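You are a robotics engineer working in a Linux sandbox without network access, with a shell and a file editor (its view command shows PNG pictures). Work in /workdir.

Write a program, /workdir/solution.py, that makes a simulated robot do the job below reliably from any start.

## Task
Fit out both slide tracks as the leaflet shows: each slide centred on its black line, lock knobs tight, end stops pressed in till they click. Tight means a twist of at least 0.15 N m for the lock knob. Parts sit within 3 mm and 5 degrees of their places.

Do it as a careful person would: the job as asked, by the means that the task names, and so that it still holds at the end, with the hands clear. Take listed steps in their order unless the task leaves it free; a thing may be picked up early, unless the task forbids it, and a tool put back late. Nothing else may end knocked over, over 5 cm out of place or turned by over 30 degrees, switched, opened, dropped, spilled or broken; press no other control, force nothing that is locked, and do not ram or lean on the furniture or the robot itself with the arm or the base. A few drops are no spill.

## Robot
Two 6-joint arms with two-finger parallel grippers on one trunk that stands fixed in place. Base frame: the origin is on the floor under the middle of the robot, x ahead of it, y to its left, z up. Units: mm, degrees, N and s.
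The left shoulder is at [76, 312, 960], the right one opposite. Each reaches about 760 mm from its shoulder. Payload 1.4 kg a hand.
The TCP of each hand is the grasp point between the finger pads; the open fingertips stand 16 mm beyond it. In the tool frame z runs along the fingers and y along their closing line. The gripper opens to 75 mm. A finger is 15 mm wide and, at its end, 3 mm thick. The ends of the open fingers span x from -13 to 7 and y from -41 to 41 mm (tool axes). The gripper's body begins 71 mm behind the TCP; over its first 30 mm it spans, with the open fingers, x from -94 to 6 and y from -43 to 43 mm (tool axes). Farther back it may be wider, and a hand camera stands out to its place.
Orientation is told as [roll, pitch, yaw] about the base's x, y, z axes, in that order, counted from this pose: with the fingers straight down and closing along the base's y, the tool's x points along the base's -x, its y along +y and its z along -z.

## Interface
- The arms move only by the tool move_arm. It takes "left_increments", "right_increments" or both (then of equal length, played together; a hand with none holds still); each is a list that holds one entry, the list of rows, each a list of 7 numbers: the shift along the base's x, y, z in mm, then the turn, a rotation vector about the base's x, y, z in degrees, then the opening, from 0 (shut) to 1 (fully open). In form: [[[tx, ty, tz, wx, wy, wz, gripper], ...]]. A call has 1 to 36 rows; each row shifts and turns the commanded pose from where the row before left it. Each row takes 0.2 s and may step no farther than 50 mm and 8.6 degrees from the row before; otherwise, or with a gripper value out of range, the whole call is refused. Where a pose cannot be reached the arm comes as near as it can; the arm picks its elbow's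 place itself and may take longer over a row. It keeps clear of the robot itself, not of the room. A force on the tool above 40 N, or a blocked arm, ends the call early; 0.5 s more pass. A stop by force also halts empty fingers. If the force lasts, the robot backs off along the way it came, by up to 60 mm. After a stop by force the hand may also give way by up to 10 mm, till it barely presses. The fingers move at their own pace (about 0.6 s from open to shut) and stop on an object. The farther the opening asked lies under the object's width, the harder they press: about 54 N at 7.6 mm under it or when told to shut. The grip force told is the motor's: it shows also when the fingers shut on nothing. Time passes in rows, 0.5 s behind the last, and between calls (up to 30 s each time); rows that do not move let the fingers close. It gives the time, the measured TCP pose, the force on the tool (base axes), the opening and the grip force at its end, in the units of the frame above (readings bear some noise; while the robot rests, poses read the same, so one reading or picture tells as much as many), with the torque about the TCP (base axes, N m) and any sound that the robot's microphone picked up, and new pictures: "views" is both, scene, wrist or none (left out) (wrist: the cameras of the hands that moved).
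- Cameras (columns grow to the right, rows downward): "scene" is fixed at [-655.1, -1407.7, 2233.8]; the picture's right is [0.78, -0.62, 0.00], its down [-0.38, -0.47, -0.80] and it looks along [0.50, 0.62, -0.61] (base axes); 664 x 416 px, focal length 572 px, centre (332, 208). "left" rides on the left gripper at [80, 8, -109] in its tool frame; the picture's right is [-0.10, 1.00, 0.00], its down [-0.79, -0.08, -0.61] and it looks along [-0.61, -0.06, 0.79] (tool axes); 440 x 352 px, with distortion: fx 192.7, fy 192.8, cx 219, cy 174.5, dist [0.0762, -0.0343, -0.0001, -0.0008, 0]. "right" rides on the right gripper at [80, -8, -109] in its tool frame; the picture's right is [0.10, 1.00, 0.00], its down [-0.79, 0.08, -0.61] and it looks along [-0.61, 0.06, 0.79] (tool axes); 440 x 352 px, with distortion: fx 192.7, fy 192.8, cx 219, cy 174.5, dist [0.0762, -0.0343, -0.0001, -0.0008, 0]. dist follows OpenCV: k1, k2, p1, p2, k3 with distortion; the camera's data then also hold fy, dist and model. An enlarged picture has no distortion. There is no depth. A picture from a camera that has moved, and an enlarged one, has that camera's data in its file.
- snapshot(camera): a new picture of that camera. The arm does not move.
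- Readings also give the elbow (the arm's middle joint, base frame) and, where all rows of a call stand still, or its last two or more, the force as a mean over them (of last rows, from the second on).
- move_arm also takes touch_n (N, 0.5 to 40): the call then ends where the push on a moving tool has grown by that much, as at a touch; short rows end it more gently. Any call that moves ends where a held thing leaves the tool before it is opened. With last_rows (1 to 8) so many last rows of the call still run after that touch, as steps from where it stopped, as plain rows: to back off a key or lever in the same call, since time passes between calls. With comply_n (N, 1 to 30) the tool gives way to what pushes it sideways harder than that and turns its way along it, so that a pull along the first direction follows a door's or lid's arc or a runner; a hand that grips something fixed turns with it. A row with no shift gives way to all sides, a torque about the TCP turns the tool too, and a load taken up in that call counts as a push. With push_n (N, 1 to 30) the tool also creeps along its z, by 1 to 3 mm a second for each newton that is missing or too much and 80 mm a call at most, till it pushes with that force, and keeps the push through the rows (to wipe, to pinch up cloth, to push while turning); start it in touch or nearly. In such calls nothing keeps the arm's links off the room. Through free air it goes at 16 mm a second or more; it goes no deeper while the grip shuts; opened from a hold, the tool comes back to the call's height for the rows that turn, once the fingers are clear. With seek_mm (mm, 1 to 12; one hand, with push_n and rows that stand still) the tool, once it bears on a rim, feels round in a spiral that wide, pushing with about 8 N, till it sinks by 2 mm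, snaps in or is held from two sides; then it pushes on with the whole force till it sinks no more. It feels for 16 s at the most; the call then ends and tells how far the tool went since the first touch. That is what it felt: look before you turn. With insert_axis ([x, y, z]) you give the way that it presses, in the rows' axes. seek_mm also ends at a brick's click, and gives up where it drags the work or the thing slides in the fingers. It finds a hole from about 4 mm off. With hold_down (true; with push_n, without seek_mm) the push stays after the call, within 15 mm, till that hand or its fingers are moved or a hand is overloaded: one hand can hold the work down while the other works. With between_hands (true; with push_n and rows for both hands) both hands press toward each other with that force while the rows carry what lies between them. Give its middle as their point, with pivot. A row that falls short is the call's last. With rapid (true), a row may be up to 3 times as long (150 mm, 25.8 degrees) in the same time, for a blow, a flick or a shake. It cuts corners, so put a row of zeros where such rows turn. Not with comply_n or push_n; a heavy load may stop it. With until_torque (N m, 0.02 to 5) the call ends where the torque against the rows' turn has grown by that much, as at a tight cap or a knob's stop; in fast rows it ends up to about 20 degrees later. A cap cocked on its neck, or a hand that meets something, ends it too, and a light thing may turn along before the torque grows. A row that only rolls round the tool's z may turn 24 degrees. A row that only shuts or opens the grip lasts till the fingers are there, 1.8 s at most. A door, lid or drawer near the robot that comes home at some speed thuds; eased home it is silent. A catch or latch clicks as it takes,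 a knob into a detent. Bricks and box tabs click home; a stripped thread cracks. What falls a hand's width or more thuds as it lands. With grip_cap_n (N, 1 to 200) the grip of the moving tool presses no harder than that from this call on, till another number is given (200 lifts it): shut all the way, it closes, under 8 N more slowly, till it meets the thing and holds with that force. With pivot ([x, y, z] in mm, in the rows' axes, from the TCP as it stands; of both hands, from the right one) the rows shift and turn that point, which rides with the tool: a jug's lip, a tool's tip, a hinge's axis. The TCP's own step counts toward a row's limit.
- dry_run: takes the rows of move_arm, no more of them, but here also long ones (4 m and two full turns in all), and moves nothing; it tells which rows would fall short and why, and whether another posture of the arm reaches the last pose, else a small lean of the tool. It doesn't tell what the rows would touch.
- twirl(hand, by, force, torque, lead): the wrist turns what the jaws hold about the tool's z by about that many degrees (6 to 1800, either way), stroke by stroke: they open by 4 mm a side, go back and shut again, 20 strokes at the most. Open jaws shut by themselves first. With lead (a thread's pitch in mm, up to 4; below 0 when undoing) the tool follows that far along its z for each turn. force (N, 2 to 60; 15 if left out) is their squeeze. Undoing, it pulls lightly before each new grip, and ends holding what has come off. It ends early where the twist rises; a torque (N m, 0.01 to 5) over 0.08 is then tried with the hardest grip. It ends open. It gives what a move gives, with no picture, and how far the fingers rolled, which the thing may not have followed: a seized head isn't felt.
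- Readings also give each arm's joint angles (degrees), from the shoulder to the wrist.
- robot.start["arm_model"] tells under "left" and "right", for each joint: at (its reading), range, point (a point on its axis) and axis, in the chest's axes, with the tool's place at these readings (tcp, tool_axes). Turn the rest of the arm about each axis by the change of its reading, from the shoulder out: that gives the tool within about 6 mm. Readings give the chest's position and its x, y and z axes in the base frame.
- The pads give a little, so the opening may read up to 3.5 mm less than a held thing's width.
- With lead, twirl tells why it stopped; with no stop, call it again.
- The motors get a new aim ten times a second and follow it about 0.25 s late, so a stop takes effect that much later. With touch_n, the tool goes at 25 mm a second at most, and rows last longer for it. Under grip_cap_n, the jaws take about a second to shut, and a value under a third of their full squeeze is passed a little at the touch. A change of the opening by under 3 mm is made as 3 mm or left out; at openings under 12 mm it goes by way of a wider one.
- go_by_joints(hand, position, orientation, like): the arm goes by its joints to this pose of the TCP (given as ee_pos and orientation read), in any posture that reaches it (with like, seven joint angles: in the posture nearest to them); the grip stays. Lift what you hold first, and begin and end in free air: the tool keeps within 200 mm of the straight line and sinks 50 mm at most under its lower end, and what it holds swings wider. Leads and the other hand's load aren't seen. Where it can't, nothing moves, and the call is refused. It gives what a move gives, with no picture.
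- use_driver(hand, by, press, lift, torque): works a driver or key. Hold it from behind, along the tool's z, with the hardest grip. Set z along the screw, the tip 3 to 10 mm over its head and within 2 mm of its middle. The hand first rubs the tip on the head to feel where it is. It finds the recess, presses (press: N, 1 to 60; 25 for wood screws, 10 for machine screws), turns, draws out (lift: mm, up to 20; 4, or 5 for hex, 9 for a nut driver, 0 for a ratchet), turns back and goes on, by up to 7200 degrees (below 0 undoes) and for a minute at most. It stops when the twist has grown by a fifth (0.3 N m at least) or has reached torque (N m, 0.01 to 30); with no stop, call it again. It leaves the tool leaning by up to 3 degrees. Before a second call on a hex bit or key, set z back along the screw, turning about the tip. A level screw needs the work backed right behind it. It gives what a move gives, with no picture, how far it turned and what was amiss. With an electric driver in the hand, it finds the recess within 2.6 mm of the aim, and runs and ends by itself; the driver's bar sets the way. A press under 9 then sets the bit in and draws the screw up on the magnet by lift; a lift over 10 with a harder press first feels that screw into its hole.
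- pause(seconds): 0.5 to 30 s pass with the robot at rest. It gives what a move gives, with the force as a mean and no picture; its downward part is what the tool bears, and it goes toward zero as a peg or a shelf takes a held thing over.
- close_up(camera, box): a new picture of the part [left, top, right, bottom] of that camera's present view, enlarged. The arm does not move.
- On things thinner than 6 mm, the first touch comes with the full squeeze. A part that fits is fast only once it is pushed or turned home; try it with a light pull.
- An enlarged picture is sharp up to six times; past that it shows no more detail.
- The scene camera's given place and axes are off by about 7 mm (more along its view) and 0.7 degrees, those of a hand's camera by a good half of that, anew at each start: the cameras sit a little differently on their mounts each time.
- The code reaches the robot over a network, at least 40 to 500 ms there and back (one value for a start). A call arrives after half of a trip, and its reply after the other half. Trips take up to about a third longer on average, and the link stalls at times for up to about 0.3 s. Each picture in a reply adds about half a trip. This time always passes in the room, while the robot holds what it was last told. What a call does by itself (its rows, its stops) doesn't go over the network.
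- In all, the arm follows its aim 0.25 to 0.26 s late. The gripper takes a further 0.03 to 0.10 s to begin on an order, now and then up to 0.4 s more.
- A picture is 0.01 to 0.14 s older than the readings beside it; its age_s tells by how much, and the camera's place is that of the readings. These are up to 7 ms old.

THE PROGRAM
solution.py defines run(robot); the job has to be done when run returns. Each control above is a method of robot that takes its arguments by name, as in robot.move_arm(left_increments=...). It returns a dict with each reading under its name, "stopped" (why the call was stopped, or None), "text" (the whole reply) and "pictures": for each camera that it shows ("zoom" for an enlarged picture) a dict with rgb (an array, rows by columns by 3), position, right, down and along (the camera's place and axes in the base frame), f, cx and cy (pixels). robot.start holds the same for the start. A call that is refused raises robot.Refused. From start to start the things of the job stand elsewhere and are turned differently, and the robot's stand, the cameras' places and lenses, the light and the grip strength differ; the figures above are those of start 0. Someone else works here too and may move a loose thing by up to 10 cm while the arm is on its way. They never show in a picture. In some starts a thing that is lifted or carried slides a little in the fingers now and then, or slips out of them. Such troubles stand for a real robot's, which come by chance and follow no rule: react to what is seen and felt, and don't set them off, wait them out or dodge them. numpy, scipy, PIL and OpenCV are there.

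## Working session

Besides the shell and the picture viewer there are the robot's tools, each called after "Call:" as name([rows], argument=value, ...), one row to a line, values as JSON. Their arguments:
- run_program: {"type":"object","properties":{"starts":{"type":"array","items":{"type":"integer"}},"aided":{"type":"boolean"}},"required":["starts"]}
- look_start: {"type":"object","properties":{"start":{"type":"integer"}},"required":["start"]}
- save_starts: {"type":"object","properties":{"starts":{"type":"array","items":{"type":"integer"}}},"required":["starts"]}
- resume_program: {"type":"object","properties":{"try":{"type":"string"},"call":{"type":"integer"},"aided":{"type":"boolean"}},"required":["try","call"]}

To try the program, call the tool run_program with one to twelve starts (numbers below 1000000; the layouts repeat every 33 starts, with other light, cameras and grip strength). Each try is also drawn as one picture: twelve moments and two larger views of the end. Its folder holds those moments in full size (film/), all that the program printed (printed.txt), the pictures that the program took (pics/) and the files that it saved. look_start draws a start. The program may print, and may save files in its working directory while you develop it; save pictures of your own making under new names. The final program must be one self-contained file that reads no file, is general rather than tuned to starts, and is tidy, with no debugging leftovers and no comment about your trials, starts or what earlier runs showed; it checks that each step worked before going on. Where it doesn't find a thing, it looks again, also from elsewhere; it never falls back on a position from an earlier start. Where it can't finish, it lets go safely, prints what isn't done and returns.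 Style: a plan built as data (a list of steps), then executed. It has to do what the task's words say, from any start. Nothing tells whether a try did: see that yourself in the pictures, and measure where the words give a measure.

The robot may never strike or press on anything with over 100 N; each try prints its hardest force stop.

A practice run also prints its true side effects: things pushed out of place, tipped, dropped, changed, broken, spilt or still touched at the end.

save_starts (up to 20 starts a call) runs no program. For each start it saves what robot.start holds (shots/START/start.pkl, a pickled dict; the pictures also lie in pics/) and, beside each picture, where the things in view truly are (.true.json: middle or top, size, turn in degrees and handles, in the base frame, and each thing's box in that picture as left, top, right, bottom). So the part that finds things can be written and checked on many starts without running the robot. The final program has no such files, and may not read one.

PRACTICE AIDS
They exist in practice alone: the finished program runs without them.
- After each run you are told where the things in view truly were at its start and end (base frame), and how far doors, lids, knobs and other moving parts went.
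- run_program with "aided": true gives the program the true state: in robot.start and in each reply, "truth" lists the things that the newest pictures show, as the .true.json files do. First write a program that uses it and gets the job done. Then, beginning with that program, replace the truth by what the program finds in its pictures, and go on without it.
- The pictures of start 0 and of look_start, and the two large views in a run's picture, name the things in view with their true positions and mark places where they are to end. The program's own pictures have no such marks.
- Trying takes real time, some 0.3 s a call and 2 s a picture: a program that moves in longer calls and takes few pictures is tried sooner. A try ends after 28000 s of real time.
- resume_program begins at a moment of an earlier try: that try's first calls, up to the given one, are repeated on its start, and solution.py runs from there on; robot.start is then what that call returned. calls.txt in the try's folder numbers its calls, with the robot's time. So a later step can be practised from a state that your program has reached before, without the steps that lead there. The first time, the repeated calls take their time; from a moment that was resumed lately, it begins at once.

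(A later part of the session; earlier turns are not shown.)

View /workdir/tmp/p.png

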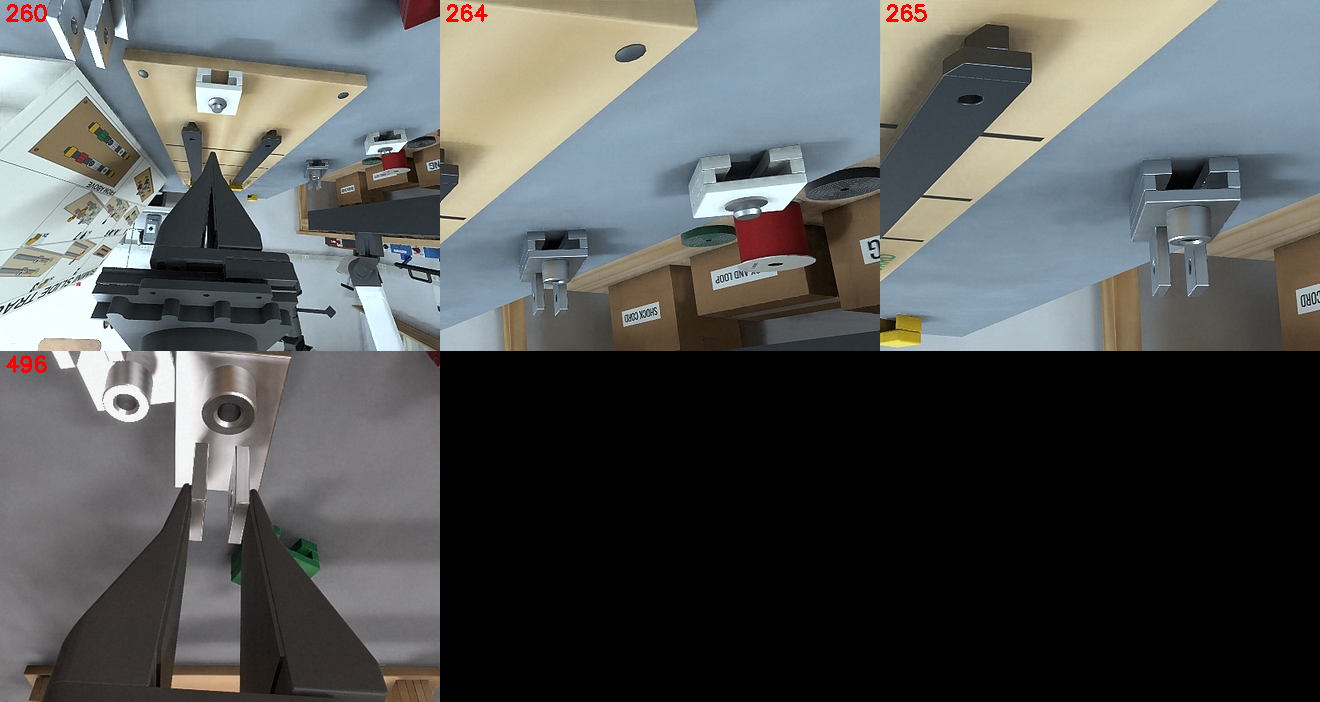

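```bash
cd /workdir; ls; wc -l src/*.py; cat build.sh; cat src/e_bench.py
```

```text
build.sh
dev.txt
exp
old
pics
runs
shots
solution.py
src
start0
tmp
   120 src/a_geom.py
   297 src/b_vision.py
   131 src/c_models.py
   240 src/d_arm.py
   491 src/e_bench.py
   153 src/f_plan.py
   213 src/g_hands.py
   413 src/h_fit.py
    60 src/z_run.py
  2118 total
#!/bin/bash
# build.sh [exp files...] : no args = final program
cd /workdir; cat src/[a-z]_*.py $(for f in "$@"; do echo exp/$f.py; done) > solution.py; python -c "import solution" && wc -l solution.py; rm -rf __pycache__


# ---------------------------------------------------------------- the kinds of part

def resting(shape, frame):
    """The pose, turned like the frame, in which the shape lies on the plane z = 0 with its middle over the origin."""
    middle = apply(frame, shape.middle)
    return pose([-middle[0], -middle[1], -apply(frame, shape.corners)[:, 2].min()]) @ frame


@dataclass(eq=False)
class Kind:
    """Period: the turn about z that leaves it the same. A hold is (closing axis, width, point, greatest lean, cost).

    Serves tells by a grip and its width whether the part can be put in its place with it. A fit to a picture with
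    the sure score proves that the part is there; one with the least score is enough to keep track of it.
    """
    name: str
    shape: Shape
    colour: str
    count: int
    period: int
    holds: list
    tilts: tuple = (0,)
    serves: object = lambda grip, width: True
    least_score: float = 0.5
    sure_score: float = 0.62

    def __post_init__(self):
        """Lists the grips (the tool in the part's axes) at which the shut fingers touch nothing but the hold."""
        across = {"x": turn(2, -90), "y": pose(), "z": turn(0, 90)}
        grips = [(pose(point) @ across[closing] @ turn(1, lean) @ turn(2, flip) @ TOOL_DOWN @ pose(-PAD), width, cost)
                 for closing, width, point, limit, cost in self.holds for flip in (0, 180)
                 for lean in np.arange(-180, 180, 7.5) if abs(lean) <= limit]
        grips = [(grip, width, cost) for grip, width, cost in grips if not any(
            self.shape.contains(apply(grip, PAD_POINTS + Y * side * (width / 2 + 1))).any() for side in SIDES)]
        self.grips, self.widths, self.costs = (np.array(column) for column in zip(*grips))
        self.serving = np.array([self.serves(grip, width) for grip, width, _ in grips])
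        self.length = float(np.ptp(self.shape.corners[:, 0]))
        self.radius = float(norm(self.shape.corners - self.shape.middle, axis=1).max())

    def rests(self, tumbled):
        if not tumbled:
            return [resting(self.shape, turn(1, tilt)) for tilt in self.tilts]
        tips = [turn(0, 90), turn(0, -90), turn(1, 90), turn(1, -90), turn(0, 180)]
        return [resting(self.shape, tip) for tip in (tips[-1:] if self.shape is KNOB else tips)]


SLIDE_HOLDS = [("x", 32, (0, 0, 14.5), 180, 0.3), ("y", 34, (0, 0, 12), 180, 0)]
EYE_HOLDS = SLIDE_HOLDS + [("x", 28, (0, 0, 32), 60, 0.8), ("y", 10, (0, 0, 33), 60, 1.0)]
CAR_HOLDS = [("x", 62, (0, 0, 14.5), 180, 0.6), ("y", 34, (-3, 0, 12), 180, 0),
             ("y", 19, (-15, 0, 35), 60, 5), ("x", 23.8, (-17.3, 0, 38), 60, 6)]
STOP_HOLDS = [("x", 24, (0, 0, 17.5), 180, 0), ("x", 24, (0, 0, 21), 60, 1.0), ("y", 34, (0, 0, 15), 180, 0)]
END_STOP = Kind("end stop", STOP, "yellow", 4, 180, STOP_HOLDS, serves=lambda grip, width: width == 24)
SNAP_SLIDE = Kind("snap slide", SNAP, "pale", 2, 180, SLIDE_HOLDS, least_score=0.58, sure_score=0.69)
HINGE_CAR = Kind("hinge car", CAR, "pale", 2, 360, CAR_HOLDS, least_score=0.52, sure_score=0.67)
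RED_EYE = Kind("red eye slide", EYE, "red", 1, 180, EYE_HOLDS)
GREEN_EYE = Kind("green eye slide", EYE, "green", 1, 180, EYE_HOLDS)
KNOB_HOLDS = [("y", 25.6, (0, 0, 0), 180, 0), ("y", 12, (0, 0, -17), 180, 1.5), ("y", 12, (0, 0, -23), 180, 2.5),
              ("y", 6, (0, 0, -31), 180, 5), ("z", 42, (0, 0, -14), 180, 1.5)]
LOCK_KNOB = Kind("lock knob", KNOB, "black", 2, 15, KNOB_HOLDS, tilts=(90, 72, 106), least_score=0.64, sure_score=0.71,
                 serves=lambda grip, width: width == 25.6 and unit(apply(grip, LENS))[2] < 0.87)
KINDS = [END_STOP, SNAP_SLIDE, HINGE_CAR, RED_EYE, GREEN_EYE, LOCK_KNOB]


@dataclass(eq=False)
class Part:
    """Fast: pressed home or screwed tight. Propped: fallen onto or against something."""
    kind: Kind
    frame: np.ndarray
    fast: bool = False
    propped: bool = False

    @property
    def middle(self):
        return apply(self.frame, self.kind.shape.middle)

    def in_line(self, x, slack=4.5, skew=10):
        """Whether it stands upright on the line of the track at x, and turned as it is to sit there."""
        along = -self.frame[1, 0] if self.kind.period == 360 else abs(self.frame[1, 0])
        turned = along < math.cos(math.radians(skew)) and self.kind is not LOCK_KNOB
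        return abs(self.frame[0, 3] - x) < slack and self.frame[2, 2] > 0.985 and not turned

    def is_on(self, x):
        """Whether it sits on the track at x, if only with its end; or, if it is a knob, in a boss there."""
        level = KNOB_HOME + THREAD_LENGTH / 2 if self.kind is LOCK_KNOB else 0
        engaged = abs(self.frame[1, 3]) < TRACK_END + self.kind.length / 2 - 8
        return engaged and self.in_line(x, 6, 18) and abs(self.frame[2, 3] - level) < (7 if level else 5)

    def faces(self, x):
        """Whether it stands before the open end of the track at x, ready to be pushed on."""
        front = self.frame[1, 3] + self.kind.length / 2
        return -26 < front + TRACK_END <= 8 and self.in_line(x, 4, 7) and abs(self.frame[2, 3]) < 4

    @property
    def fitted(self):
        return any(self.is_on(side * TRACK_X) for side in SIDES)


def on_track(x, y, z=0.0):
    """The pose of a slide or stop on a track; a hinge car then has its ears toward the lettering."""
    return pose([x, y, z]) @ turn(2, -90)


def floor_at(point):
    return 0.0 if (np.abs(point[:2]) < BOARD_HALF).all() else BENCH


def squared_up(kind, frame):
    """A fitted pose without what is only noise: a slight tilt, or a knob's turn about its own axis."""
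    rotation = frame[:3, :3]
    if kind is LOCK_KNOB:
        if abs(rotation[2, 2]) > 0.97:
            return pose(frame[:3, 3], turn(1, 0 if rotation[2, 2] > 0 else 180)[:3, :3])
        level = unit(np.cross(Z, rotation[:, 2]))
        return pose(frame[:3, 3], np.column_stack([np.cross(level, rotation[:, 2]), level, rotation[:, 2]]))
    up = rotation[:, np.abs(rotation[2]).argmax()]
    if abs(up[2]) < math.cos(math.radians(4)):
        return frame
    middle = apply(frame, kind.shape.middle)
    return pose(middle, turn_between(up * np.sign(up[2]), Z) @ rotation) @ pose(-kind.shape.middle)


# ---------------------------------------------------------------- the bench as far as it is known

HOVER = 45.0
AS_LAID, TUMBLED, PROPPED = range(3)
ANY_TURN = Rotation.random(1200, 0).as_matrix()
FIRST_LOOKS = [(-20, 5, 85, 80, 0, -20), (-42, 5, 85, 80, 0, -20), (5, 10, 80, 80, 0, 0), (-30, 0, 85, 70, 0, 0)]
TUCKED = np.array([45.0, -10, 110, 70, 0, 0])
BENCH_CELLS = np.array([(x, y, BENCH + 15) for x in range(-220, 300, 40) for y in range(-490, 460, 40)], float)


def mirrored(arm, joints):
    """A posture of the left arm, for either arm."""
    return np.multiply(joints, [arm.side, 1, 1, 1, arm.side, arm.side]).astype(float)


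class Bench:
    def __init__(self, robot):
        self.arms = [Arm(robot, "right"), Arm(robot, "left")]
        self.busy = None
        self.parts, self.shunned = [], []
        self.leaflet, self.leaflet_merit = (LEAFLET_ANYWHERE, pose([226, 0, BENCH])), 0.0
        self.deck = None
        self.random = np.random.default_rng(0)

    def placed(self, without=()):
        """The parts that lie on the bench."""
        without = [*without, *(arm.load for arm in self.arms)]
        return [(part.kind.shape, part.frame) for part in self.parts if part not in without]

    def terrain(self, without=()):
        return Terrain([(BOARD, pose()), (FURNITURE, pose()), self.leaflet, (ROBOT_DECK, self.deck)] + self.placed(without))

    def covers(self, arm, without=(), near=None):
        """The parts that may hide something from the camera, in its axes."""
        if arm.load:
            arm.load.frame = arm.tool @ arm.held
        others = [part for part in self.parts if part not in without and (near is None or norm(part.middle - near) < 130)]
        return [(part.kind.shape, inv(arm.camera) @ part.frame) for part in others]

    # Getting about.

    def lifted(self, arm, joints, level):
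        """Postures with the tool raised to a level; those that lean and stray the least come first."""
        tool = arm.frames(joints)[-1]
        rise = level - tool[2, 3]
        if rise < 5:
            return joints[None]
        outward = unit((tool[:3, 3] - arm.base[:3, 3]) * [1, 1, 0])
        aside = np.cross(outward, Z)
        choices = arm.solve(np.array([
            pose(tool[:3, 3] + rise * (Z - inward * outward + across * aside), rot(aside * lean) @ tool[:3, :3])
            for across in (0, 0.4, -0.4, 1, -1) for inward in (0, 0.3, 0.7, 1.5) for lean in (0, 5, 10, 17, 25, 35)]))
        return choices[np.isfinite(arm.strain(choices))]

    def route(self, arm, goal, margin):
        """The postures on the lowest way to a goal that clears everything by the margin, if there is one."""
        terrain, gap = self.terrain(), arm.gap
        load = apply(arm.held, arm.load.kind.shape.corners) if arm.load else None

        def room(start, end, sideways):
            postures = np.linspace(start, end, int(np.abs(end - start).max() / 1.2) + 2)
            return arm.headroom(terrain, postures, gap, load, sideways).min()

        def way_out(end, level):
            tops, least = self.lifted(arm, end, level), min(room(end, end, 0), 0) - 1
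            tops = tops[arm.headroom(terrain, tops, gap, load, margin) > margin] if len(tops) else tops
            return next((top for top in tops if room(end, top, 0) >= least), None)

        heights = [arm.frames(joints)[-1][2, 3] for joints in (arm.joints, goal)]
        levels = [min(heights)] + [max(heights) + rise for rise in (0, 25, 50, 80, 120, 170)]
        for tuck, level in itertools.product((False, True), levels):
            up, over = way_out(arm.joints, level), way_out(goal, level)
            if up is not None and over is not None:
                way = [up] + [np.r_[end[0], TUCKED[1:5], end[5]] for end in (up, over) if tuck] + [over]
                if all(room(a, b, margin) > margin for a, b in zip(way, way[1:])):
                    return [joints for joints in way if (joints != arm.joints).any() and (joints != goal).any()] + [goal]
        return None

    def withdraw(self, arm, height=HOVER):
        """Raises the tool from the work. False if something holds it back."""
        path = np.vstack([self.lifted(arm, arm.joints, arm.tool[2, 3] + rise)[:1] for rise in (min(12, height / 2), height)])
        level = arm.tool[2, 3]
        return not len(path) or arm.drive(path, pace=20, free=False) and arm.tool[2, 3] - level > 0.4 * height

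    def take_up(self, arm, opening):
        """Makes an arm the working one and sets its empty jaws, above anything that they would meet."""
        self.give_way_to(arm)
        if abs(arm.opening - opening) > 0.5:
            gaps = np.linspace(arm.gap, opening, 8)
            room = arm.headroom(self.terrain(), np.tile(arm.joints, (len(gaps), 1)), gaps, margin=4).min()
            if room < 6:
                self.withdraw(arm, 12 - room)
            arm.grip(opening)

    def travel(self, arm, goal, margin=12):
        """Moves an arm to a posture, over everything in its way."""
        if not np.isfinite(goal).all():
            raise Trouble("a place is out of reach")
        self.give_way_to(arm)
        path = self.route(arm, goal, margin) or self.route(arm, goal, margin // 2)
        if not path:
            raise Trouble(f"the {arm.hand} arm has no free way")
        if not arm.drive(path, pace=30 if arm.load else 45):
            raise Trouble(f"the {arm.hand} arm was stopped on its way: {arm.halt}")

    def give_way_to(self, arm):
        """Parks the other arm, if it was the last to work."""
        if self.busy not in (None, arm):
            self.travel(self.busy, mirrored(self.busy, TUCKED))
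        self.busy = arm

    def outlooks(self, arm, lowest, margin):
        """Many different postures above the bench from which the hand's camera can look."""
        joints = self.random.uniform((-75, -10, 45, 135, -22, -85), (75, 60, 120, 185, 22, 85), (6000, 6))
        joints[:, 3] -= joints[:, 1] + joints[:, 2]
        heights = arm.frames(joints)[-1][:, 2, 3]
        joints = joints[(arm.strain(joints) < 1) & (heights > lowest) & (heights < lowest + 110)]
        return joints[arm.headroom(self.terrain(), joints, 0, margin=margin) > margin]

    def in_sight(self, arm, joints, points, farthest):
        """Which points the camera has before it, beside the shut fingers, in each of these postures."""
        seen = apply(inv(arm.frames(joints)[-1] @ arm.mount), points)
        u, v = (seen[..., :2] / np.maximum(seen[..., 2:], 1)).transpose(2, 0, 1)
        beside = v < -0.2 + 0.9 * np.minimum(np.abs(u), 0.6)
        return beside & (np.abs(u) < 0.95) & (v > -0.72) & (norm(seen, axis=-1) < farthest)

    # Finding the board, and with it the arms' errors.

    def find_board(self, arm):
        """Seeks the board with nothing known of the arm but its readings, and makes the board the origin."""
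        for posture in FIRST_LOOKS:
            arm.drive([mirrored(arm, posture)])
            if not arm.find_fingers():
                continue
            arm.grip(0)
            view, fits = arm.picture(), []
            for x, y, yaw in itertools.product((380, 470, 560), range(-240, 241, 80), (-7, 0, 7)):
                guess = inv(arm.camera) @ pose([x, y, 750], rot(Z * yaw))
                swing, score = view.best_swing(BOARD, guess, 28)
                fits.append(Fit(swing @ guess, score))
            fits = [fit_shape([view], BOARD, fit.frame, spread(25, 4), (10, 8, 6, 4, 3, 2))
                    for fit in sorted(fits, key=lambda fit: -fit.score)[:6]]
            fit = self.fit_board([view], max(fits, key=lambda fit: fit.merit).frame, spread(12, 3), True)
            if fit.score > 0.6 and fit.count > 600:
                board = arm.camera @ fit.frame
                self.deck = inv(pose(board[:3, 3], rot(Z * heading(board[:3, 0]))))
                arm.base = self.deck @ SHOULDER[arm.hand]
                self.note(arm, fit)
                return view, fit
        raise Trouble(f"the {arm.hand} hand's camera does not find the board")

    def fit_board(self, views, guess, covariance, search, covers=()):
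        """The board's pose in the camera; a search also starts from poses scattered about the guess."""
        if not search:
            starts = [fit_shape(views[:1], BOARD, guess @ pose(Y * shift), covariance, (6, 3), guess, covers).frame
                      for shift in (0, 4, -4)]
            return max((fit_shape(views, BOARD, start, covariance, (5, 3, 2), guess, covers) for start in starts),
                       key=lambda fit: fit.merit)
        starts = [guess] + [nudged(guess, step) for step in self.random.multivariate_normal(np.zeros(6), covariance, 24)]
        swings = [views[0].best_swing(BOARD, start, 24, covers) + (start,) for start in starts]
        fits = [fit_shape(views, BOARD, swing @ start, 4 * covariance, (8, 6, 4, 3, 2), guess, covers)
                for swing, _, start in sorted(swings, key=lambda item: -item[1])[:4]]
        return max(fits, key=lambda fit: fit.merit)

    def note(self, arm, fit, bent=False):
        """Takes a fit of the board as the arm's present place, and learns from it unless the arm is bent by a push."""
        if not bent:
            arm.sightings.append((arm.joints, inv(fit.frame), carried(fit.frame, inv(fit.information + inv(spread(30, 10))))))
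            arm.learn()
        expected = inv(arm.camera)
        prior = inv(carried(inv(expected), (30 if bent else 2) * POSE_NOISE))
        step = np.linalg.solve(fit.information + prior, fit.information @ offset(expected, fit.frame))
        arm.mend = inv(nudged(pose(), step)) @ arm.mend

    def see_board(self, arm, views, bent=False):
        """Fits the board in pictures just taken and corrects the arm by it. None where it does not show well."""
        guess, covers = inv(arm.camera), self.covers(arm)
        covariance = carried(arm.camera, 2 * arm.doubt() + 4 * bent * POSE_NOISE)
        fit = self.fit_board(views, guess, 4 * covariance, len(arm.sightings) < 5, covers)
        if fit.score < 0.62:
            fit = max(fit, self.fit_board(views, guess, 9 * covariance, True, covers), key=lambda fit: fit.merit)
        if fit.score < 0.52 or fit.count < 150:
            return None
        self.note(arm, fit, bent)
        return fit

    def calibrate(self, arm):
        """Looks at the board from postures as unlike as possible, which tells the arm's errors."""
        for other in self.arms:
            other.get_in_step()
            if other is not arm and not other.sightings:
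                other.drive([mirrored(other, TUCKED)])
        self.give_way_to(arm)
        view, fit = self.find_board(arm)
        seen, visited = [(arm.joints, view, fit)], [arm.joints]
        for _ in range(14):
            lowest, margin = (170, 50) if len(seen) < 3 else (85, 26)
            joints = self.outlooks(arm, lowest, margin)
            shares = self.in_sight(arm, joints, BOARD.points[::12], 470).mean(1)
            joints = joints[shares >= min(0.55, 0.8 * shares.max())]
            novelty = norm((joints[:, None] - visited) * [1.5, 1, 1, 1, 1, 0.5], axis=2).min(1)
            self.travel(arm, joints[novelty.argmax()], margin=margin - 10)
            view = arm.picture()
            visited.append(arm.joints)
            fit = self.see_board(arm, [view])
            if fit:
                seen.append((arm.joints, view, fit))
                self.see_leaflet(arm, view)
            if len(seen) == 8:
                break
        if len(seen) < 5:
            raise Trouble(f"the {arm.hand} hand's camera sees the board too seldom")
        for index, (joints, view, fit) in enumerate(seen):
            again = self.fit_board([view], inv(arm.frames(joints, arm.errors)[-1] @ arm.mount), spread(5, 1), False)
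            if again.merit > fit.merit:
                arm.sightings[index] = (joints, inv(again.frame), arm.sightings[index][2])
        arm.learn()

    def see_leaflet(self, arm, view):
        """Keeps the best fit so far of the leaflet, which stands close behind the board."""
        back = inv(arm.camera)
        if view.shows(apply(back @ pose([226, 0, BENCH]), LEAFLET_FACE.points)).mean() < 0.4:
            return
        guesses = [back @ pose([x, y, BENCH], rot(Z * yaw))
                   for x, y, yaw in itertools.product((205, 225, 245), range(-60, 61, 15), (-5, 0, 5))]
        for guess in sorted(guesses, key=lambda guess: -view.best_swing(LEAFLET_FACE, guess, 1)[1])[:4]:
            fit = fit_shape([view], LEAFLET_FACE, guess, spread((15, 15, 1), (0.3, 0.3, 4)), (6, 4, 2))
            if fit.score > 0.55 and fit.merit > self.leaflet_merit:
                self.leaflet, self.leaflet_merit = (LEAFLET, arm.camera @ fit.frame), fit.merit

    # Finding the parts.

    def missing(self):
        return [kind for kind in KINDS if sum(part.kind is kind for part in self.parts) < kind.count]

    def seats(self, kind, near, radius):
        """The poses near a place in which a part of this kind can sit on a track or in a boss."""
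        if kind is LOCK_KNOB:
            seats = [pose([*apply(car.frame, BOSS)[:2], KNOB_HOME + rise]) for car in self.parts
                     if car.kind is HINGE_CAR and car.fitted for rise in (0, THREAD_LENGTH)]
        else:
            places = itertools.product((STOP_Y, -STOP_Y), (0, 8)) if kind is END_STOP else zip(range(-180, 110, 16), [0] * 19)
            seats = [on_track(side * TRACK_X, y, z) for y, z in places for side in SIDES]
        return [seat for seat in seats if norm((seat[:3, 3] - near)[:2]) < radius]

    def heaps(self, kind, eye, place):
        """Poses, turned every way, in which a part rests on whatever there is on the line of sight to a place."""
        terrain, shape = self.terrain(), kind.shape
        spots = place + unit(eye - place) * np.arange(-12, 100, 4)[:, None]
        frames = []
        for rotation in ANY_TURN[::4 if kind is LOCK_KNOB else 1]:
            points = spots[:, None] + (shape.points[::5] - shape.middle) @ rotation.T
            frames.append(pose(spots[(terrain.headroom(points, 0) > -5).argmax()], rotation) @ pose(-shape.middle))
        return frames

    def match(self, arm, view, kind, guesses, reach, without=(), sink=2.0, propped=False):
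        """The best fit of a part near these poses, each shifted level by up to reach mm. Its frame is the board's."""
        camera, shape = arm.camera, kind.shape
        near = apply(guesses[0], shape.middle)
        covers = self.covers(arm, without, near)
        covers += [(thing, inv(camera) @ frame) for thing, frame in [(FURNITURE, pose()), (BOARD, pose()), self.leaflet]]

        def shifted(guess, reach, twist=(0, 0, 0)):
            middle = apply(guess, shape.middle)
            guess, ray = pose(middle, rot(twist)) @ pose(-middle) @ guess, middle - camera[:3, 3]
            swing, score = view.best_swing(shape, inv(camera) @ guess, reach * view.f / norm(ray), covers)
            swung = (camera @ swing @ inv(camera))[:3, :3] @ ray
            level = swung * ray[2] / swung[2] if swung[2] < -0.2 * norm(ray) else swung
            return Fit(pose(level - ray) @ guess, score)

        if propped:
            keep, twists, shifts, angles = 16, list(itertools.product((0, -8, 8), repeat=3)), 10, 12
        else:
            keep, twists, shifts = 4, [Z * yaw for yaw in (0, -5, 5, -10, 10)], (8, 8, sink)
            angles = (5, 5, 12) if kind is LOCK_KNOB else (0.5, 0.5, 12)
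        starts = sorted((shifted(guess, reach) for guess in guesses), key=lambda start: -start.score)[:keep]
        if len(guesses) > 1 or propped:
            starts = [max((shifted(start.frame, 8, twist) for twist in twists), key=lambda start: start.score)
                      for start in starts]
        best = Fit(guesses[0])
        for start in (start.frame for start in starts):
            fit = fit_shape([view], shape, inv(camera) @ start, spread(shifts, angles, start[:3, :3].T), covers=covers)
            mask = view.silhouette([(shape, fit.frame)]) & ~view.silhouette(view.covers)
            if fit.count > 40 and fit.merit > best.merit and view.colour_share(mask, kind.colour) > 0.5:
                best = Fit(camera @ fit.frame, fit.score, fit.count, fit.information)
        return best

    def oddities(self, arm, view):
        """Places on the bench where a picture has edges that nothing known explains, the clearest first."""
        back = inv(arm.camera)
        known = [(shape, back @ frame) for shape, frame in self.placed() + [(FURNITURE, pose()), self.leaflet]]
        explained = view.silhouette(known + view.covers)
        rim = np.concatenate([np.linspace((x, -640, BENCH), (x, BENCH_HIGH[1], BENCH), 600) for x in (BENCH_LOW[0], BENCH_HIGH[0])]
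                             + [np.linspace((BENCH_LOW[0], BENCH_HIGH[1], BENCH), (*BENCH_HIGH, BENCH), 300)])
        rim = apply(back, rim)
        lines = np.vstack([view.outline(BOARD, back)[1], view.project(rim[view.shows(rim)])]).round().astype(int)
        explained[lines[:, 1], lines[:, 0]] = 1
        explained = cv2.dilate(explained, np.ones((5, 5), np.uint8))
        clear = np.clip((view.slope / view.grain - 3) / 5, 0, 1).astype(np.float32) * (1 - explained)
        axes = [np.arange(low, high, 4.0) for low, high in zip(BENCH_LOW, BENCH_HIGH)]
        cells = np.stack(np.meshgrid(*axes, [BENCH + 16], indexing="ij"), -1)[:, :, 0]
        seen = apply(back, cells.reshape(-1, 3)).reshape(cells.shape)
        top = cv2.remap(clear, view.project(seen).astype(np.float32), None, cv2.INTER_LINEAR)
        top = cv2.GaussianBlur(top * (norm(seen, axis=2) < 560) * (seen[..., 2] > 30), (0, 0), 3.2)
        peaks = (top == cv2.dilate(top, np.ones((13, 13), np.uint8))) & (top > 0.14)
        return cells[peaks][np.argsort(-top[peaks])]

    def identify(self, arm, wide, place, lie):
        """Takes a close look at a place of a wide picture and enters the missing part that lies there, if any."""
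        around = wide.silhouette([(Shape([plain(box(-22, 22, -22, 22, -12, 12))]), inv(arm.camera) @ pose(place))])
        colours = {kind.colour for kind in self.missing() if wide.colour_share(around, kind.colour) > 0.04}
        if not colours:
            return None
        view, fits = arm.close_up(place, 60), {}
        for kind in (kind for kind in KINDS if kind.colour in colours):
            if lie == PROPPED:
                guesses = self.heaps(kind, arm.camera[:3, 3], place)
            else:
                rests = kind.rests(False) + (kind.rests(True) if lie == TUMBLED else [])
                guesses = [pose([*place[:2], floor_at(place)]) @ turn(2, yaw) @ rest
                           for rest in rests for yaw in range(0, 180 if kind.period == 180 else 360, 15)]
                guesses += self.seats(kind, place, 60) if lie == TUMBLED else []
            fit = self.match(arm, view, kind, guesses, 10 + 0.6 * kind.radius, propped=lie == PROPPED)
            if fit.score > kind.sure_score and fit.count > 80:
                fits[kind] = fit
        kind = max(fits, key=lambda kind: fits[kind].merit, default=None)
        if kind in self.missing():
            part = Part(kind, squared_up(kind, fits[kind].frame), propped=lie == PROPPED)
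            if all(norm(part.middle - other.middle) > (12 if part.propped else 24) for other in self.parts):
                self.parts.append(part)
                return part
        return None

    def scan(self, arm, lie, near=None):
        """Enters the missing parts that a wide picture from here shows whole. Tells which cells it has covered."""
        view = arm.picture()
        self.see_board(arm, [view])
        places, tried = self.oddities(arm, view), []
        if near is not None and lie == PROPPED:
            places = np.vstack([[*near[:2], self.terrain().height(near, 10) + 12], places])
        places = places[view.shows_all_round(apply(inv(arm.camera), places), 36)]
        if lie == PROPPED:
            places = places[self.terrain().height(places, 36) > BENCH]
        places = [place for place in places if lie != AS_LAID or floor_at(place * 1.1) == BENCH]
        if near is not None:
            places.sort(key=lambda place: norm(place - near))
        for place in places:
            taken = tried + [part.middle for part in self.parts if lie != PROPPED]
            if self.missing() and len(tried) < (4 if lie == PROPPED else 10) and all(norm((place - other)[:2]) > 28 for other in taken):
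                if not self.identify(arm, view, place, lie):
                    tried.append(place)
        return view.shows_all_round(apply(inv(arm.camera), BENCH_CELLS), 50)

    def survey(self, arm, lie=AS_LAID, near=None, looks=5):
        """Looks over the arm's side of the bench till nothing is missing, first of all near a place."""
        wanted = 1.0 * (BENCH_CELLS[:, 1] * arm.side > -60)
        if near is not None:
            wanted += 20 * (norm(BENCH_CELLS - near, axis=1) < 140)
        wanted *= self.terrain(self.parts).height(BENCH_CELLS) < 20
        for _ in range(looks):
            if not self.missing() or wanted.sum() < 3:
                return
            joints = self.outlooks(arm, 130, 20)
            sights = self.in_sight(arm, joints, BENCH_CELLS, 430)
            best = (sights @ wanted).argmax()
            self.take_up(arm, 0)
            self.travel(arm, joints[best])
            wanted *= np.where(self.scan(arm, lie, near), np.where(sights[best], 0.02, 0.5), 1)
```

```bash
cd /workdir; cat src/f_plan.py src/g_hands.py
```

```text
# ---------------------------------------------------------------- choosing the hand, the grip and the stages

JAW_ROOM, STAGE_COST = 14.0, 3.5
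REACHES = [(0, JAW_ROOM, 0.0), (-3, 8, 1.5), (-3, 32, 2.5)]


@dataclass
class Carry:
    """One pick and place. Pick and grip are the tool in the part's axes before and after the jaws have shut."""
    arm: Arm
    pick: np.ndarray
    opening: float
    grip: np.ndarray
    width: float
    target: np.ndarray
    final: bool


def swivelled(frame, grips, degrees):
    """The grips turned about the vertical through their pads, on a part with this pose."""
    pads = np.tile(np.eye(4), (len(grips), 1, 1))
    pads[:, :3, 3] = apply(frame @ grips, PAD)
    return inv(frame) @ pads @ turn(2, degrees) @ inv(pads) @ frame @ grips


def ways_to_pick(part):
    """Variants of all grips as (picks, openings, grips, added costs).

    A knob can be taken at any roll about its axis; a skewed pick may turn the part as the jaws shut. Where room is
    short, the fingers reach less deep and open less wide; a part that lies far askew needs them wide open.
    """
    kind, rolls, skews = part.kind, (0,), (0, -12, 12, -24, 24, -36, 36, -48, 48)
    if kind is LOCK_KNOB:
        rolls, skews = (range(0, 360, 15), (0,)) if abs(part.frame[2, 2]) > 0.9 else ((0, -15, 15, -30, 30), skews)
    for roll, skew, (depth, room, cost) in itertools.product(rolls, skews, REACHES):
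        grips = kind.grips @ pose(depth * Z)
        slant = math.radians(abs(skew))
        least = kind.widths / math.cos(slant) + 15 * math.tan(slant)
        cost += abs(skew) / 6 + abs(roll) / 30 * (len(skews) > 1) + 4 * (kind.widths > 13) * (abs(skew) > 30)
        yield (swivelled(part.frame, turn(2, roll) @ grips, skew), np.minimum(least + room, OPEN), grips,
               np.where(least < OPEN - 5, cost, np.inf))


def effort(arm, terrain, frames, grips, gaps, hover=HOVER):
    """For each pose of a part and each grip, the cost of working there from above; infinite where it cannot be done."""
    costs = np.full((len(frames), len(grips)), np.inf)
    downward = -frames[:, 2, :3] @ grips[:, :3, 2].T
    i, k = np.nonzero(downward > 0.45)
    tools = frames[i] @ grips[k]
    joints = arm.solve(tools)
    cost = arm.strain(joints) + arm.strain(arm.solve(pose(Z * hover) @ tools)) / 3 + 2 * (1 - downward[i, k])
    i, k, joints, cost = (array[np.isfinite(cost)] for array in (i, k, joints, cost))
    if len(cost):
        close, wide = (arm.headroom(terrain, joints, np.broadcast_to(gaps, len(grips))[k], margin=margin) for margin in (2, 7))
        costs[i, k] = cost + np.interp(close, (-4, -1, 1.5), (6, 0.5, 0), left=np.inf) + 0.8 * (wide < close - 3)
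    return costs


def stages(terrain, kind, rests, count, step=20):
    """Poses in which a part can be put down for a while, at free places spread over the bench."""
    spots = np.array([(x, y, floor_at((x, y))) for x in range(-200, 300, 20) for y in range(-470, 430, 20)])
    radius = int(norm((kind.shape.corners - kind.shape.middle)[:, :2], axis=1).max()) + 14
    on_edge = (np.abs(spots[:, :2]) > BOARD_HALF - radius + 8).any(1) & (spots[:, 2] == 0)
    before_track = (spots[:, 2] == 0) & (spots[:, 1] < 0)
    spots = spots[(terrain.height(spots, radius) <= spots[:, 2]) & ~on_edge & ~before_track]
    chosen = [norm(spots - (-150, 0, 0), axis=1).argmin()]
    while len(chosen) < count:
        distances = norm(spots[:, None] - spots[chosen], axis=2).min(1)
        chosen.append((distances / (1 + norm(spots - (-120, 0, 0), axis=1) / 250)).argmax())
    return np.array([pose(spot) @ turn(2, yaw) @ rest for spot in spots[chosen] for rest in rests for yaw in range(0, 360, step)])


def plan_carry(bench, part, goals):
    """The first carry of the cheapest way to one of the goals, or None if no grip reaches the part.

    Picks like those that have failed cost more.
    """
    kind, terrain, cleared = part.kind, bench.terrain(), bench.terrain([part])

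    def table(frames):
        gaps = np.minimum(kind.widths + JAW_ROOM, OPEN)
        return np.hstack([effort(arm, cleared, frames, kind.grips, gaps) + kind.costs / 2 for arm in bench.arms])

    picks, openings, grips, costs = (np.array(column) for column in zip(*ways_to_pick(part)))
    here = np.hstack([effort(arm, terrain, part.frame[None], np.vstack(picks), openings.ravel()).reshape(costs.shape)
                      + costs + kind.costs / 2 for arm in bench.arms])
    here += np.repeat([0.0 if arm is bench.busy else 0.5 for arm in bench.arms], len(kind.grips))
    for arm, tool in bench.shunned:
        alike = norm((part.frame @ picks - tool)[..., :3, :3], axis=(2, 3)) < 0.4
        here += 3 * np.hstack([alike & (other is arm) for other in bench.arms])
    if not np.isfinite(here).any():
        return None
    targets, onward = goals, table(goals)
    onward[:, ~np.tile(kind.serving, 2)] = np.inf
    if (here.min(0) + onward.min(0)).min() > STAGE_COST + 1:
        rests = kind.rests(False)[:1]
        if kind is not LOCK_KNOB and part.frame[2, 2] < 0.9:
            frames = stages(cleared, kind, rests + kind.rests(True)[:4], 14, step=30)
        else:
            frames = stages(cleared, kind, rests, 26)
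        staged, direct = table(frames), onward
        for _ in range(4):
            rest_of_way = (staged + onward.min(0)).min(1, keepdims=True)
            onward = np.vstack([direct, staged + STAGE_COST + rest_of_way])
        targets = np.concatenate([goals, frames])
    totals = here.min(0) + onward + norm(targets[:, :3, 3] - part.middle, axis=1)[:, None] / 2000
    target, choice = np.unravel_index(totals.argmin(), totals.shape)
    if not np.isfinite(totals[target, choice]):
        raise Trouble(f"no grip takes the {kind.name} to its place")
    arm, index = divmod(choice, len(kind.grips))
    way = here[:, choice].argmin(), index
    return Carry(bench.arms[arm], picks[way], openings[way], grips[way], kind.widths[index], targets[target],
                 target < len(goals))


RAKES = np.array([turn(2, swing) @ turn(1, -lean) @ turn(2, roll - swing) @ TOOL_DOWN @ pose(-16 * Z)
                  for swing in range(0, 360, 20) for lean in range(10, 61, 10) for roll in range(0, 360, 30)])
RAKE_LENGTH = 40.0


def plan_rake(bench, part):
    """The best stroke of the shut fingertips that takes a part toward the open bench: (arm, first pose, way).

    The tips go down behind some edge of the part if they can, or else just bear on its top.
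    """
    kind, corners = part.kind, apply(part.frame, part.kind.shape.corners)
    terrain, cleared, alone = bench.terrain(), bench.terrain([part]), Terrain([(kind.shape, part.frame)])
    summit = np.array([*part.middle[:2], corners[:, 2].max()])
    homeward = unit([-60 - summit[0], math.copysign(340, summit[1]) - summit[1], 0])
    least, best = np.inf, None
    for arm, way in itertools.product(bench.arms, ring((0, 0, 0), RAKE_LENGTH, count=16)):
        swept = corners + way * np.linspace(0, 1, 5)[:, None, None]
        ground = cleared.height(swept, 3)
        if unit(way) @ homeward < 0.3 or (ground > np.maximum(swept[..., 2], ground[0]) + 1).any():
            continue
        tools = np.vstack([pose(summit - unit(way) * back) @ RAKES for back in np.arange(-kind.radius, kind.radius + 10, 5)])
        tools = tools[np.isfinite(arm.strain(arm.solve(tools)) + arm.strain(arm.solve(pose(way) @ tools)))]
        if not len(tools):
            continue
        sink = np.minimum(arm.headroom(terrain, arm.solve(tools), 0, margin=2),
                          arm.headroom(cleared, arm.solve(pose(way / 2) @ tools), 0, margin=2) - 2)
        tools[:, 2, 3] -= sink
        over, ahead = (alone.headroom(apply(pose(share * way) @ tools, TIP_POINTS[:10]), 2) for share in (0, 0.25))
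        costs = np.max([effort(arm, cleared, pose(share * way)[None], tools, 0, 20)[0] for share in (0, 1)], axis=0)
        costs += np.where(ahead < -3, np.interp(-ahead, (3, 10), (4, 0)), np.where(np.maximum(over, ahead) < 0.5, 8, np.inf))
        costs -= 5 * unit(way) @ homeward
        if costs.min() < least:
            least, best = costs.min(), (arm, tools[costs.argmin()], way)
    if best is None:
        raise Trouble(f"the {kind.name} is out of reach")
    return best


# ---------------------------------------------------------------- picking up, carrying and putting down

EMPTY = 2.5


class Replan(Trouble):
    """Things are not as the plan took them to be, but they have been seen anew."""


def way_off_rail(part):
    """The level step that takes a part out from under a rail's head, if it lies that near to one."""
    x, y, _ = part.middle
    away = np.array([x - math.copysign(TRACK_X, x), y - np.clip(y, 9 - TRACK_END, TRACK_END - 9), 0])
    return 9 * unit(away) if 10 < norm(away) < 12 + part.kind.radius else 0 * away


class Hands(Bench):
    def see_all(self, arm, point, bent=False):
        """Corrects the arm by the board, seen wide and enlarged about a point. Gives the enlarged view."""
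        views = [arm.picture(), arm.close_up(point, 50)]
        self.see_board(arm, views, bent)
        return views[1]

    @contextmanager
    def look_in_touch(self, arm, point):
        """Like see_all while the fingers bear on the work; the arm's bending counts only within the block."""
        mend = arm.mend
        try:
            yield self.see_all(arm, point, bent=True)
        finally:
            arm.mend = mend

    def locate(self, arm, part, view=None, reach=10, sink=2.0):
        """Finds a lying part again near where it was."""
        kind, view = part.kind, view or arm.close_up(part.middle, part.kind.radius + 18)
        fit = self.match(arm, view, kind, [part.frame], reach, [part], sink, part.propped)
        if fit.score < kind.sure_score + 0.03:
            guesses = self.seats(kind, part.middle, 45)
            if not part.fitted or kind in (END_STOP, LOCK_KNOB):
                level = pose(part.middle * [1, 1, 0] + Z * floor_at(part.middle))
                guesses += [level @ turn(2, yaw) @ rest for rest in kind.rests(False) for yaw in range(0, 360, 15)]
            other = self.match(arm, view, kind, guesses, 22, [part])
            if other.score > kind.sure_score and other.merit > fit.merit:
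                fit = other
        if fit.score < kind.least_score:
            return False
        reverse = kind.period == 180 and fit.frame[:3, 0] @ part.frame[:3, 0] < 0
        part.frame = squared_up(kind, fit.frame) @ turn(2, 180 * reverse)
        return True

    def lose(self, arm, part):
        """Forgets a part and seeks it again, first from where the hand is."""
        near = part.middle
        self.parts.remove(part)
        self.scan(arm, TUMBLED, near)
        for searcher, lie in itertools.product(sorted(self.arms, key=lambda other: other is not arm), (TUMBLED, PROPPED)):
            self.survey(searcher, lie, near)
        raise Replan(f"the {part.kind.name} was not where it had been")

    def hover(self, arm, tool, height=HOVER):
        self.travel(arm, arm.solve(pose(Z * height) @ tool))

    def see_load(self, arm, view=None, otherwise=()):
        """Finds how the held part sits in the fingers: as it did, in one of the other ways given, or slipped."""
        kind, back = arm.load.kind, inv(arm.mount)
        view = view or arm.close_up(apply(arm.tool @ arm.held, kind.shape.middle), kind.radius + 14)

        def fitted(held, shift, angle):
            covariance = carried(inv(held) @ pose(PAD), spread((shift, 0.5, shift), (angle / 4, angle, angle / 4)))
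            return fit_shape([view], kind.shape, back @ held, covariance)

        fit = max([fitted(arm.held, 2.5, 3)] + [fitted(held, 4, 16) for held in otherwise], key=lambda fit: fit.merit)
        if fit.score < kind.sure_score + 0.04:
            starts = [pose(PAD) @ turn(1, tilt) @ turn(2, skew) @ pose(shift * X - PAD) @ arm.held
                      for tilt in range(-60, 61, 10) for skew in (0, -15, 15) for shift in (0, -6, 6)]
            swings = sorted(((*view.best_swing(kind.shape, back @ start, 20), start) for start in starts), key=lambda s: -s[1])
            slipped = max((fitted(arm.mount @ swing @ back @ start, 5, 12) for swing, _, start in swings[:5]),
                          key=lambda fit: fit.merit)
            if slipped.score > fit.score + 0.12 and slipped.merit > fit.merit:
                fit = slipped
        if fit.score < kind.least_score - 0.04:
            return False
        arm.held = arm.mount @ fit.frame
        return True

    def pick(self, part, carry):
        """Takes a part and lifts it."""
        arm, before = carry.arm, part.frame
        self.take_up(arm, carry.opening)
        self.shunned.append((arm, before @ carry.pick))
        self.hover(arm, before @ carry.pick)
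        if not self.locate(arm, part):
            self.shunned.pop()
            self.lose(arm, part)
        tool = part.frame @ carry.pick
        change = difference(before @ carry.pick, tool)
        if norm(change[:3]) > 9 or norm(change[3:]) > 9 or not np.isfinite(arm.solve(tool)).all():
            self.shunned.pop()
            raise Replan(f"the {part.kind.name} lies otherwise than it seemed to")
        arm.glide(pose(Z * 22) @ tool)
        arm.settle(tool, 1.3, tries=4)
        arm.grip(0)
        skew = difference(tool, part.frame @ carry.grip)[5]
        if not max(carry.width - 5, EMPTY) < arm.gap < min(carry.width + 6 + abs(skew) / 2, carry.opening - 2):
            arm.grip(carry.opening)
            self.withdraw(arm)
            raise Trouble(f"the fingers did not shut on the {part.kind.name}")
        arm.load, arm.held, part.propped = part, inv(carry.grip), False
        arm.held[[0, 2], 3] += (apply(inv(arm.tool) @ tool, PAD) - PAD)[[0, 2]]
        if way_off_rail(part).any():
            tool = pose(way_off_rail(part)) @ tool
            arm.glide(pose(Z) @ tool, pace=5, free=False)
        if not self.withdraw(arm) and arm.gap > EMPTY:
            arm.glide(tool, free=False)
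            self.let_go(arm, carry.opening)
            raise Trouble(f"the {part.kind.name} does not come up")
        self.check_load(arm)
        unturned = swivelled(before, np.array([carry.pick] * 2), np.array([0, skew / 2])) if abs(skew) > 5 else []
        self.see_load(arm, otherwise=[inv(grip) for grip in unturned])
        self.shunned.clear()

    def check_load(self, arm):
        if arm.gap < EMPTY:
            part, arm.load = arm.load, None
            part.frame = arm.tool @ arm.held
            self.lose(arm, part)

    def cost_of(self, arm, targets):
        """The effort of putting the load at each of these poses, as it now sits in the fingers."""
        return effort(arm, self.terrain(), targets, inv(arm.held)[None], arm.gap + 6, hover=30)[:, 0]

    def bring_over(self, arm, target):
        """Brings the load over a pose and looks at both. Gives the enlarged view, if the pose is on the board."""
        self.hover(arm, target @ inv(arm.held), 30)
        self.check_load(arm)
        view = self.see_all(arm, target[:3, 3] + Z * 15) if floor_at(target[:3, 3]) == 0 else None
        self.see_load(arm, view)
        if not np.isfinite(self.cost_of(arm, pose(Z * 3) @ target[None])):
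            raise Trouble(f"the {arm.load.kind.name} has slid in the fingers")
        return view

    def let_go(self, arm, opening):
        part, arm.load = arm.load, None
        part.frame = squared_up(part.kind, arm.tool @ arm.held)
        arm.grip(opening)
        self.withdraw(arm)
        return part

    def put_down(self, arm, target, tolerance=3.0):
        """Stands the load at a pose, lets go and looks where it is."""
        on_board = self.bring_over(arm, target)
        tool = target @ inv(arm.held)
        arm.settle(pose(Z * 5) @ tool, (tolerance, tolerance, 2), tries=4)
        arm.glide(pose(-Z) @ tool, pace=4, free=False)
        part = self.let_go(arm, arm.gap + JAW_ROOM)
        if not self.locate(arm, part, self.see_all(arm, part.middle) if on_board else None):
            self.lose(arm, part)

    def set_aside(self, arm):
        """Puts the load down at a near free place: upright if that can be done, else on a side or just as it is held."""
        kind = arm.load.kind
        as_held = resting(kind.shape, pose(rotation=(arm.tool @ arm.held)[:3, :3]))
        for rests in (kind.rests(False)[:1], kind.rests(True), [as_held]):
            targets = stages(self.terrain(), kind, rests, 30)
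            costs = self.cost_of(arm, targets) + norm(targets[:, :3, 3] - arm.tool[:3, 3], axis=1) / 150
            if np.isfinite(costs.min()):
                return self.put_down(arm, targets[costs.argmin()])
        raise Trouble(f"there is no place for the {kind.name}")

    def cheapest(self, frames, tools, gap, part):
        """The arm, and the one of these poses of the tool on a part, that works best along the part's frames."""
        terrain = self.terrain([part])
        costs = np.array([effort(arm, terrain, np.array(frames), tools, gap, 30).max(0) + 0.7 * (arm is not self.busy)
                          for arm in self.arms])
        if not np.isfinite(costs.min()):
            raise Trouble(f"the {part.kind.name} is out of reach")
        arm, index = np.unravel_index(costs.argmin(), costs.shape)
        return self.arms[arm], tools[index]

    def rake(self, part):
        """Drags or rolls a part that no grip reaches a little way toward the open bench."""
        arm, start, way = plan_rake(self, part)
        before = part.middle
        self.take_up(arm, 0)
        self.hover(arm, start, 30)
        if not self.locate(arm, part):
            self.lose(arm, part)
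        if norm(part.middle - before) > 8:
            return
        start = pose((part.middle - before) * [1, 1, 0] - 3.5 * Z) @ start
        arm.settle(pose(Z * 14) @ start, 1.5, 16 * Z, tries=3)
        arm.bear([(pose(share * way) @ start, -1.5 * Z) for share in (0, 0.5, 1)], 16 * Z, pace=3)
        arm.glide(pose(0.9 * way) @ start, free=False)
        self.withdraw(arm)
        part.frame = pose(0.6 * way) @ part.frame
        if not self.locate(arm, part, arm.close_up(part.middle, 70), reach=30):
            self.lose(arm, part)

    def fetch(self, part, target):
        """Picks a part in a grip with which it can be put at the target, by way of stages if need be."""
        goals = target @ turn(2, np.arange(0, 360, part.kind.period))
        for _ in range(8):
            carry = plan_carry(self, part, goals)
            if carry is None:
                self.rake(part)
                continue
            self.pick(part, carry)
            if carry.final:
                return carry.arm, carry.target
            self.put_down(carry.arm, carry.target)
        raise Trouble(f"the {part.kind.name} does not come to lie so that it can be taken")
```

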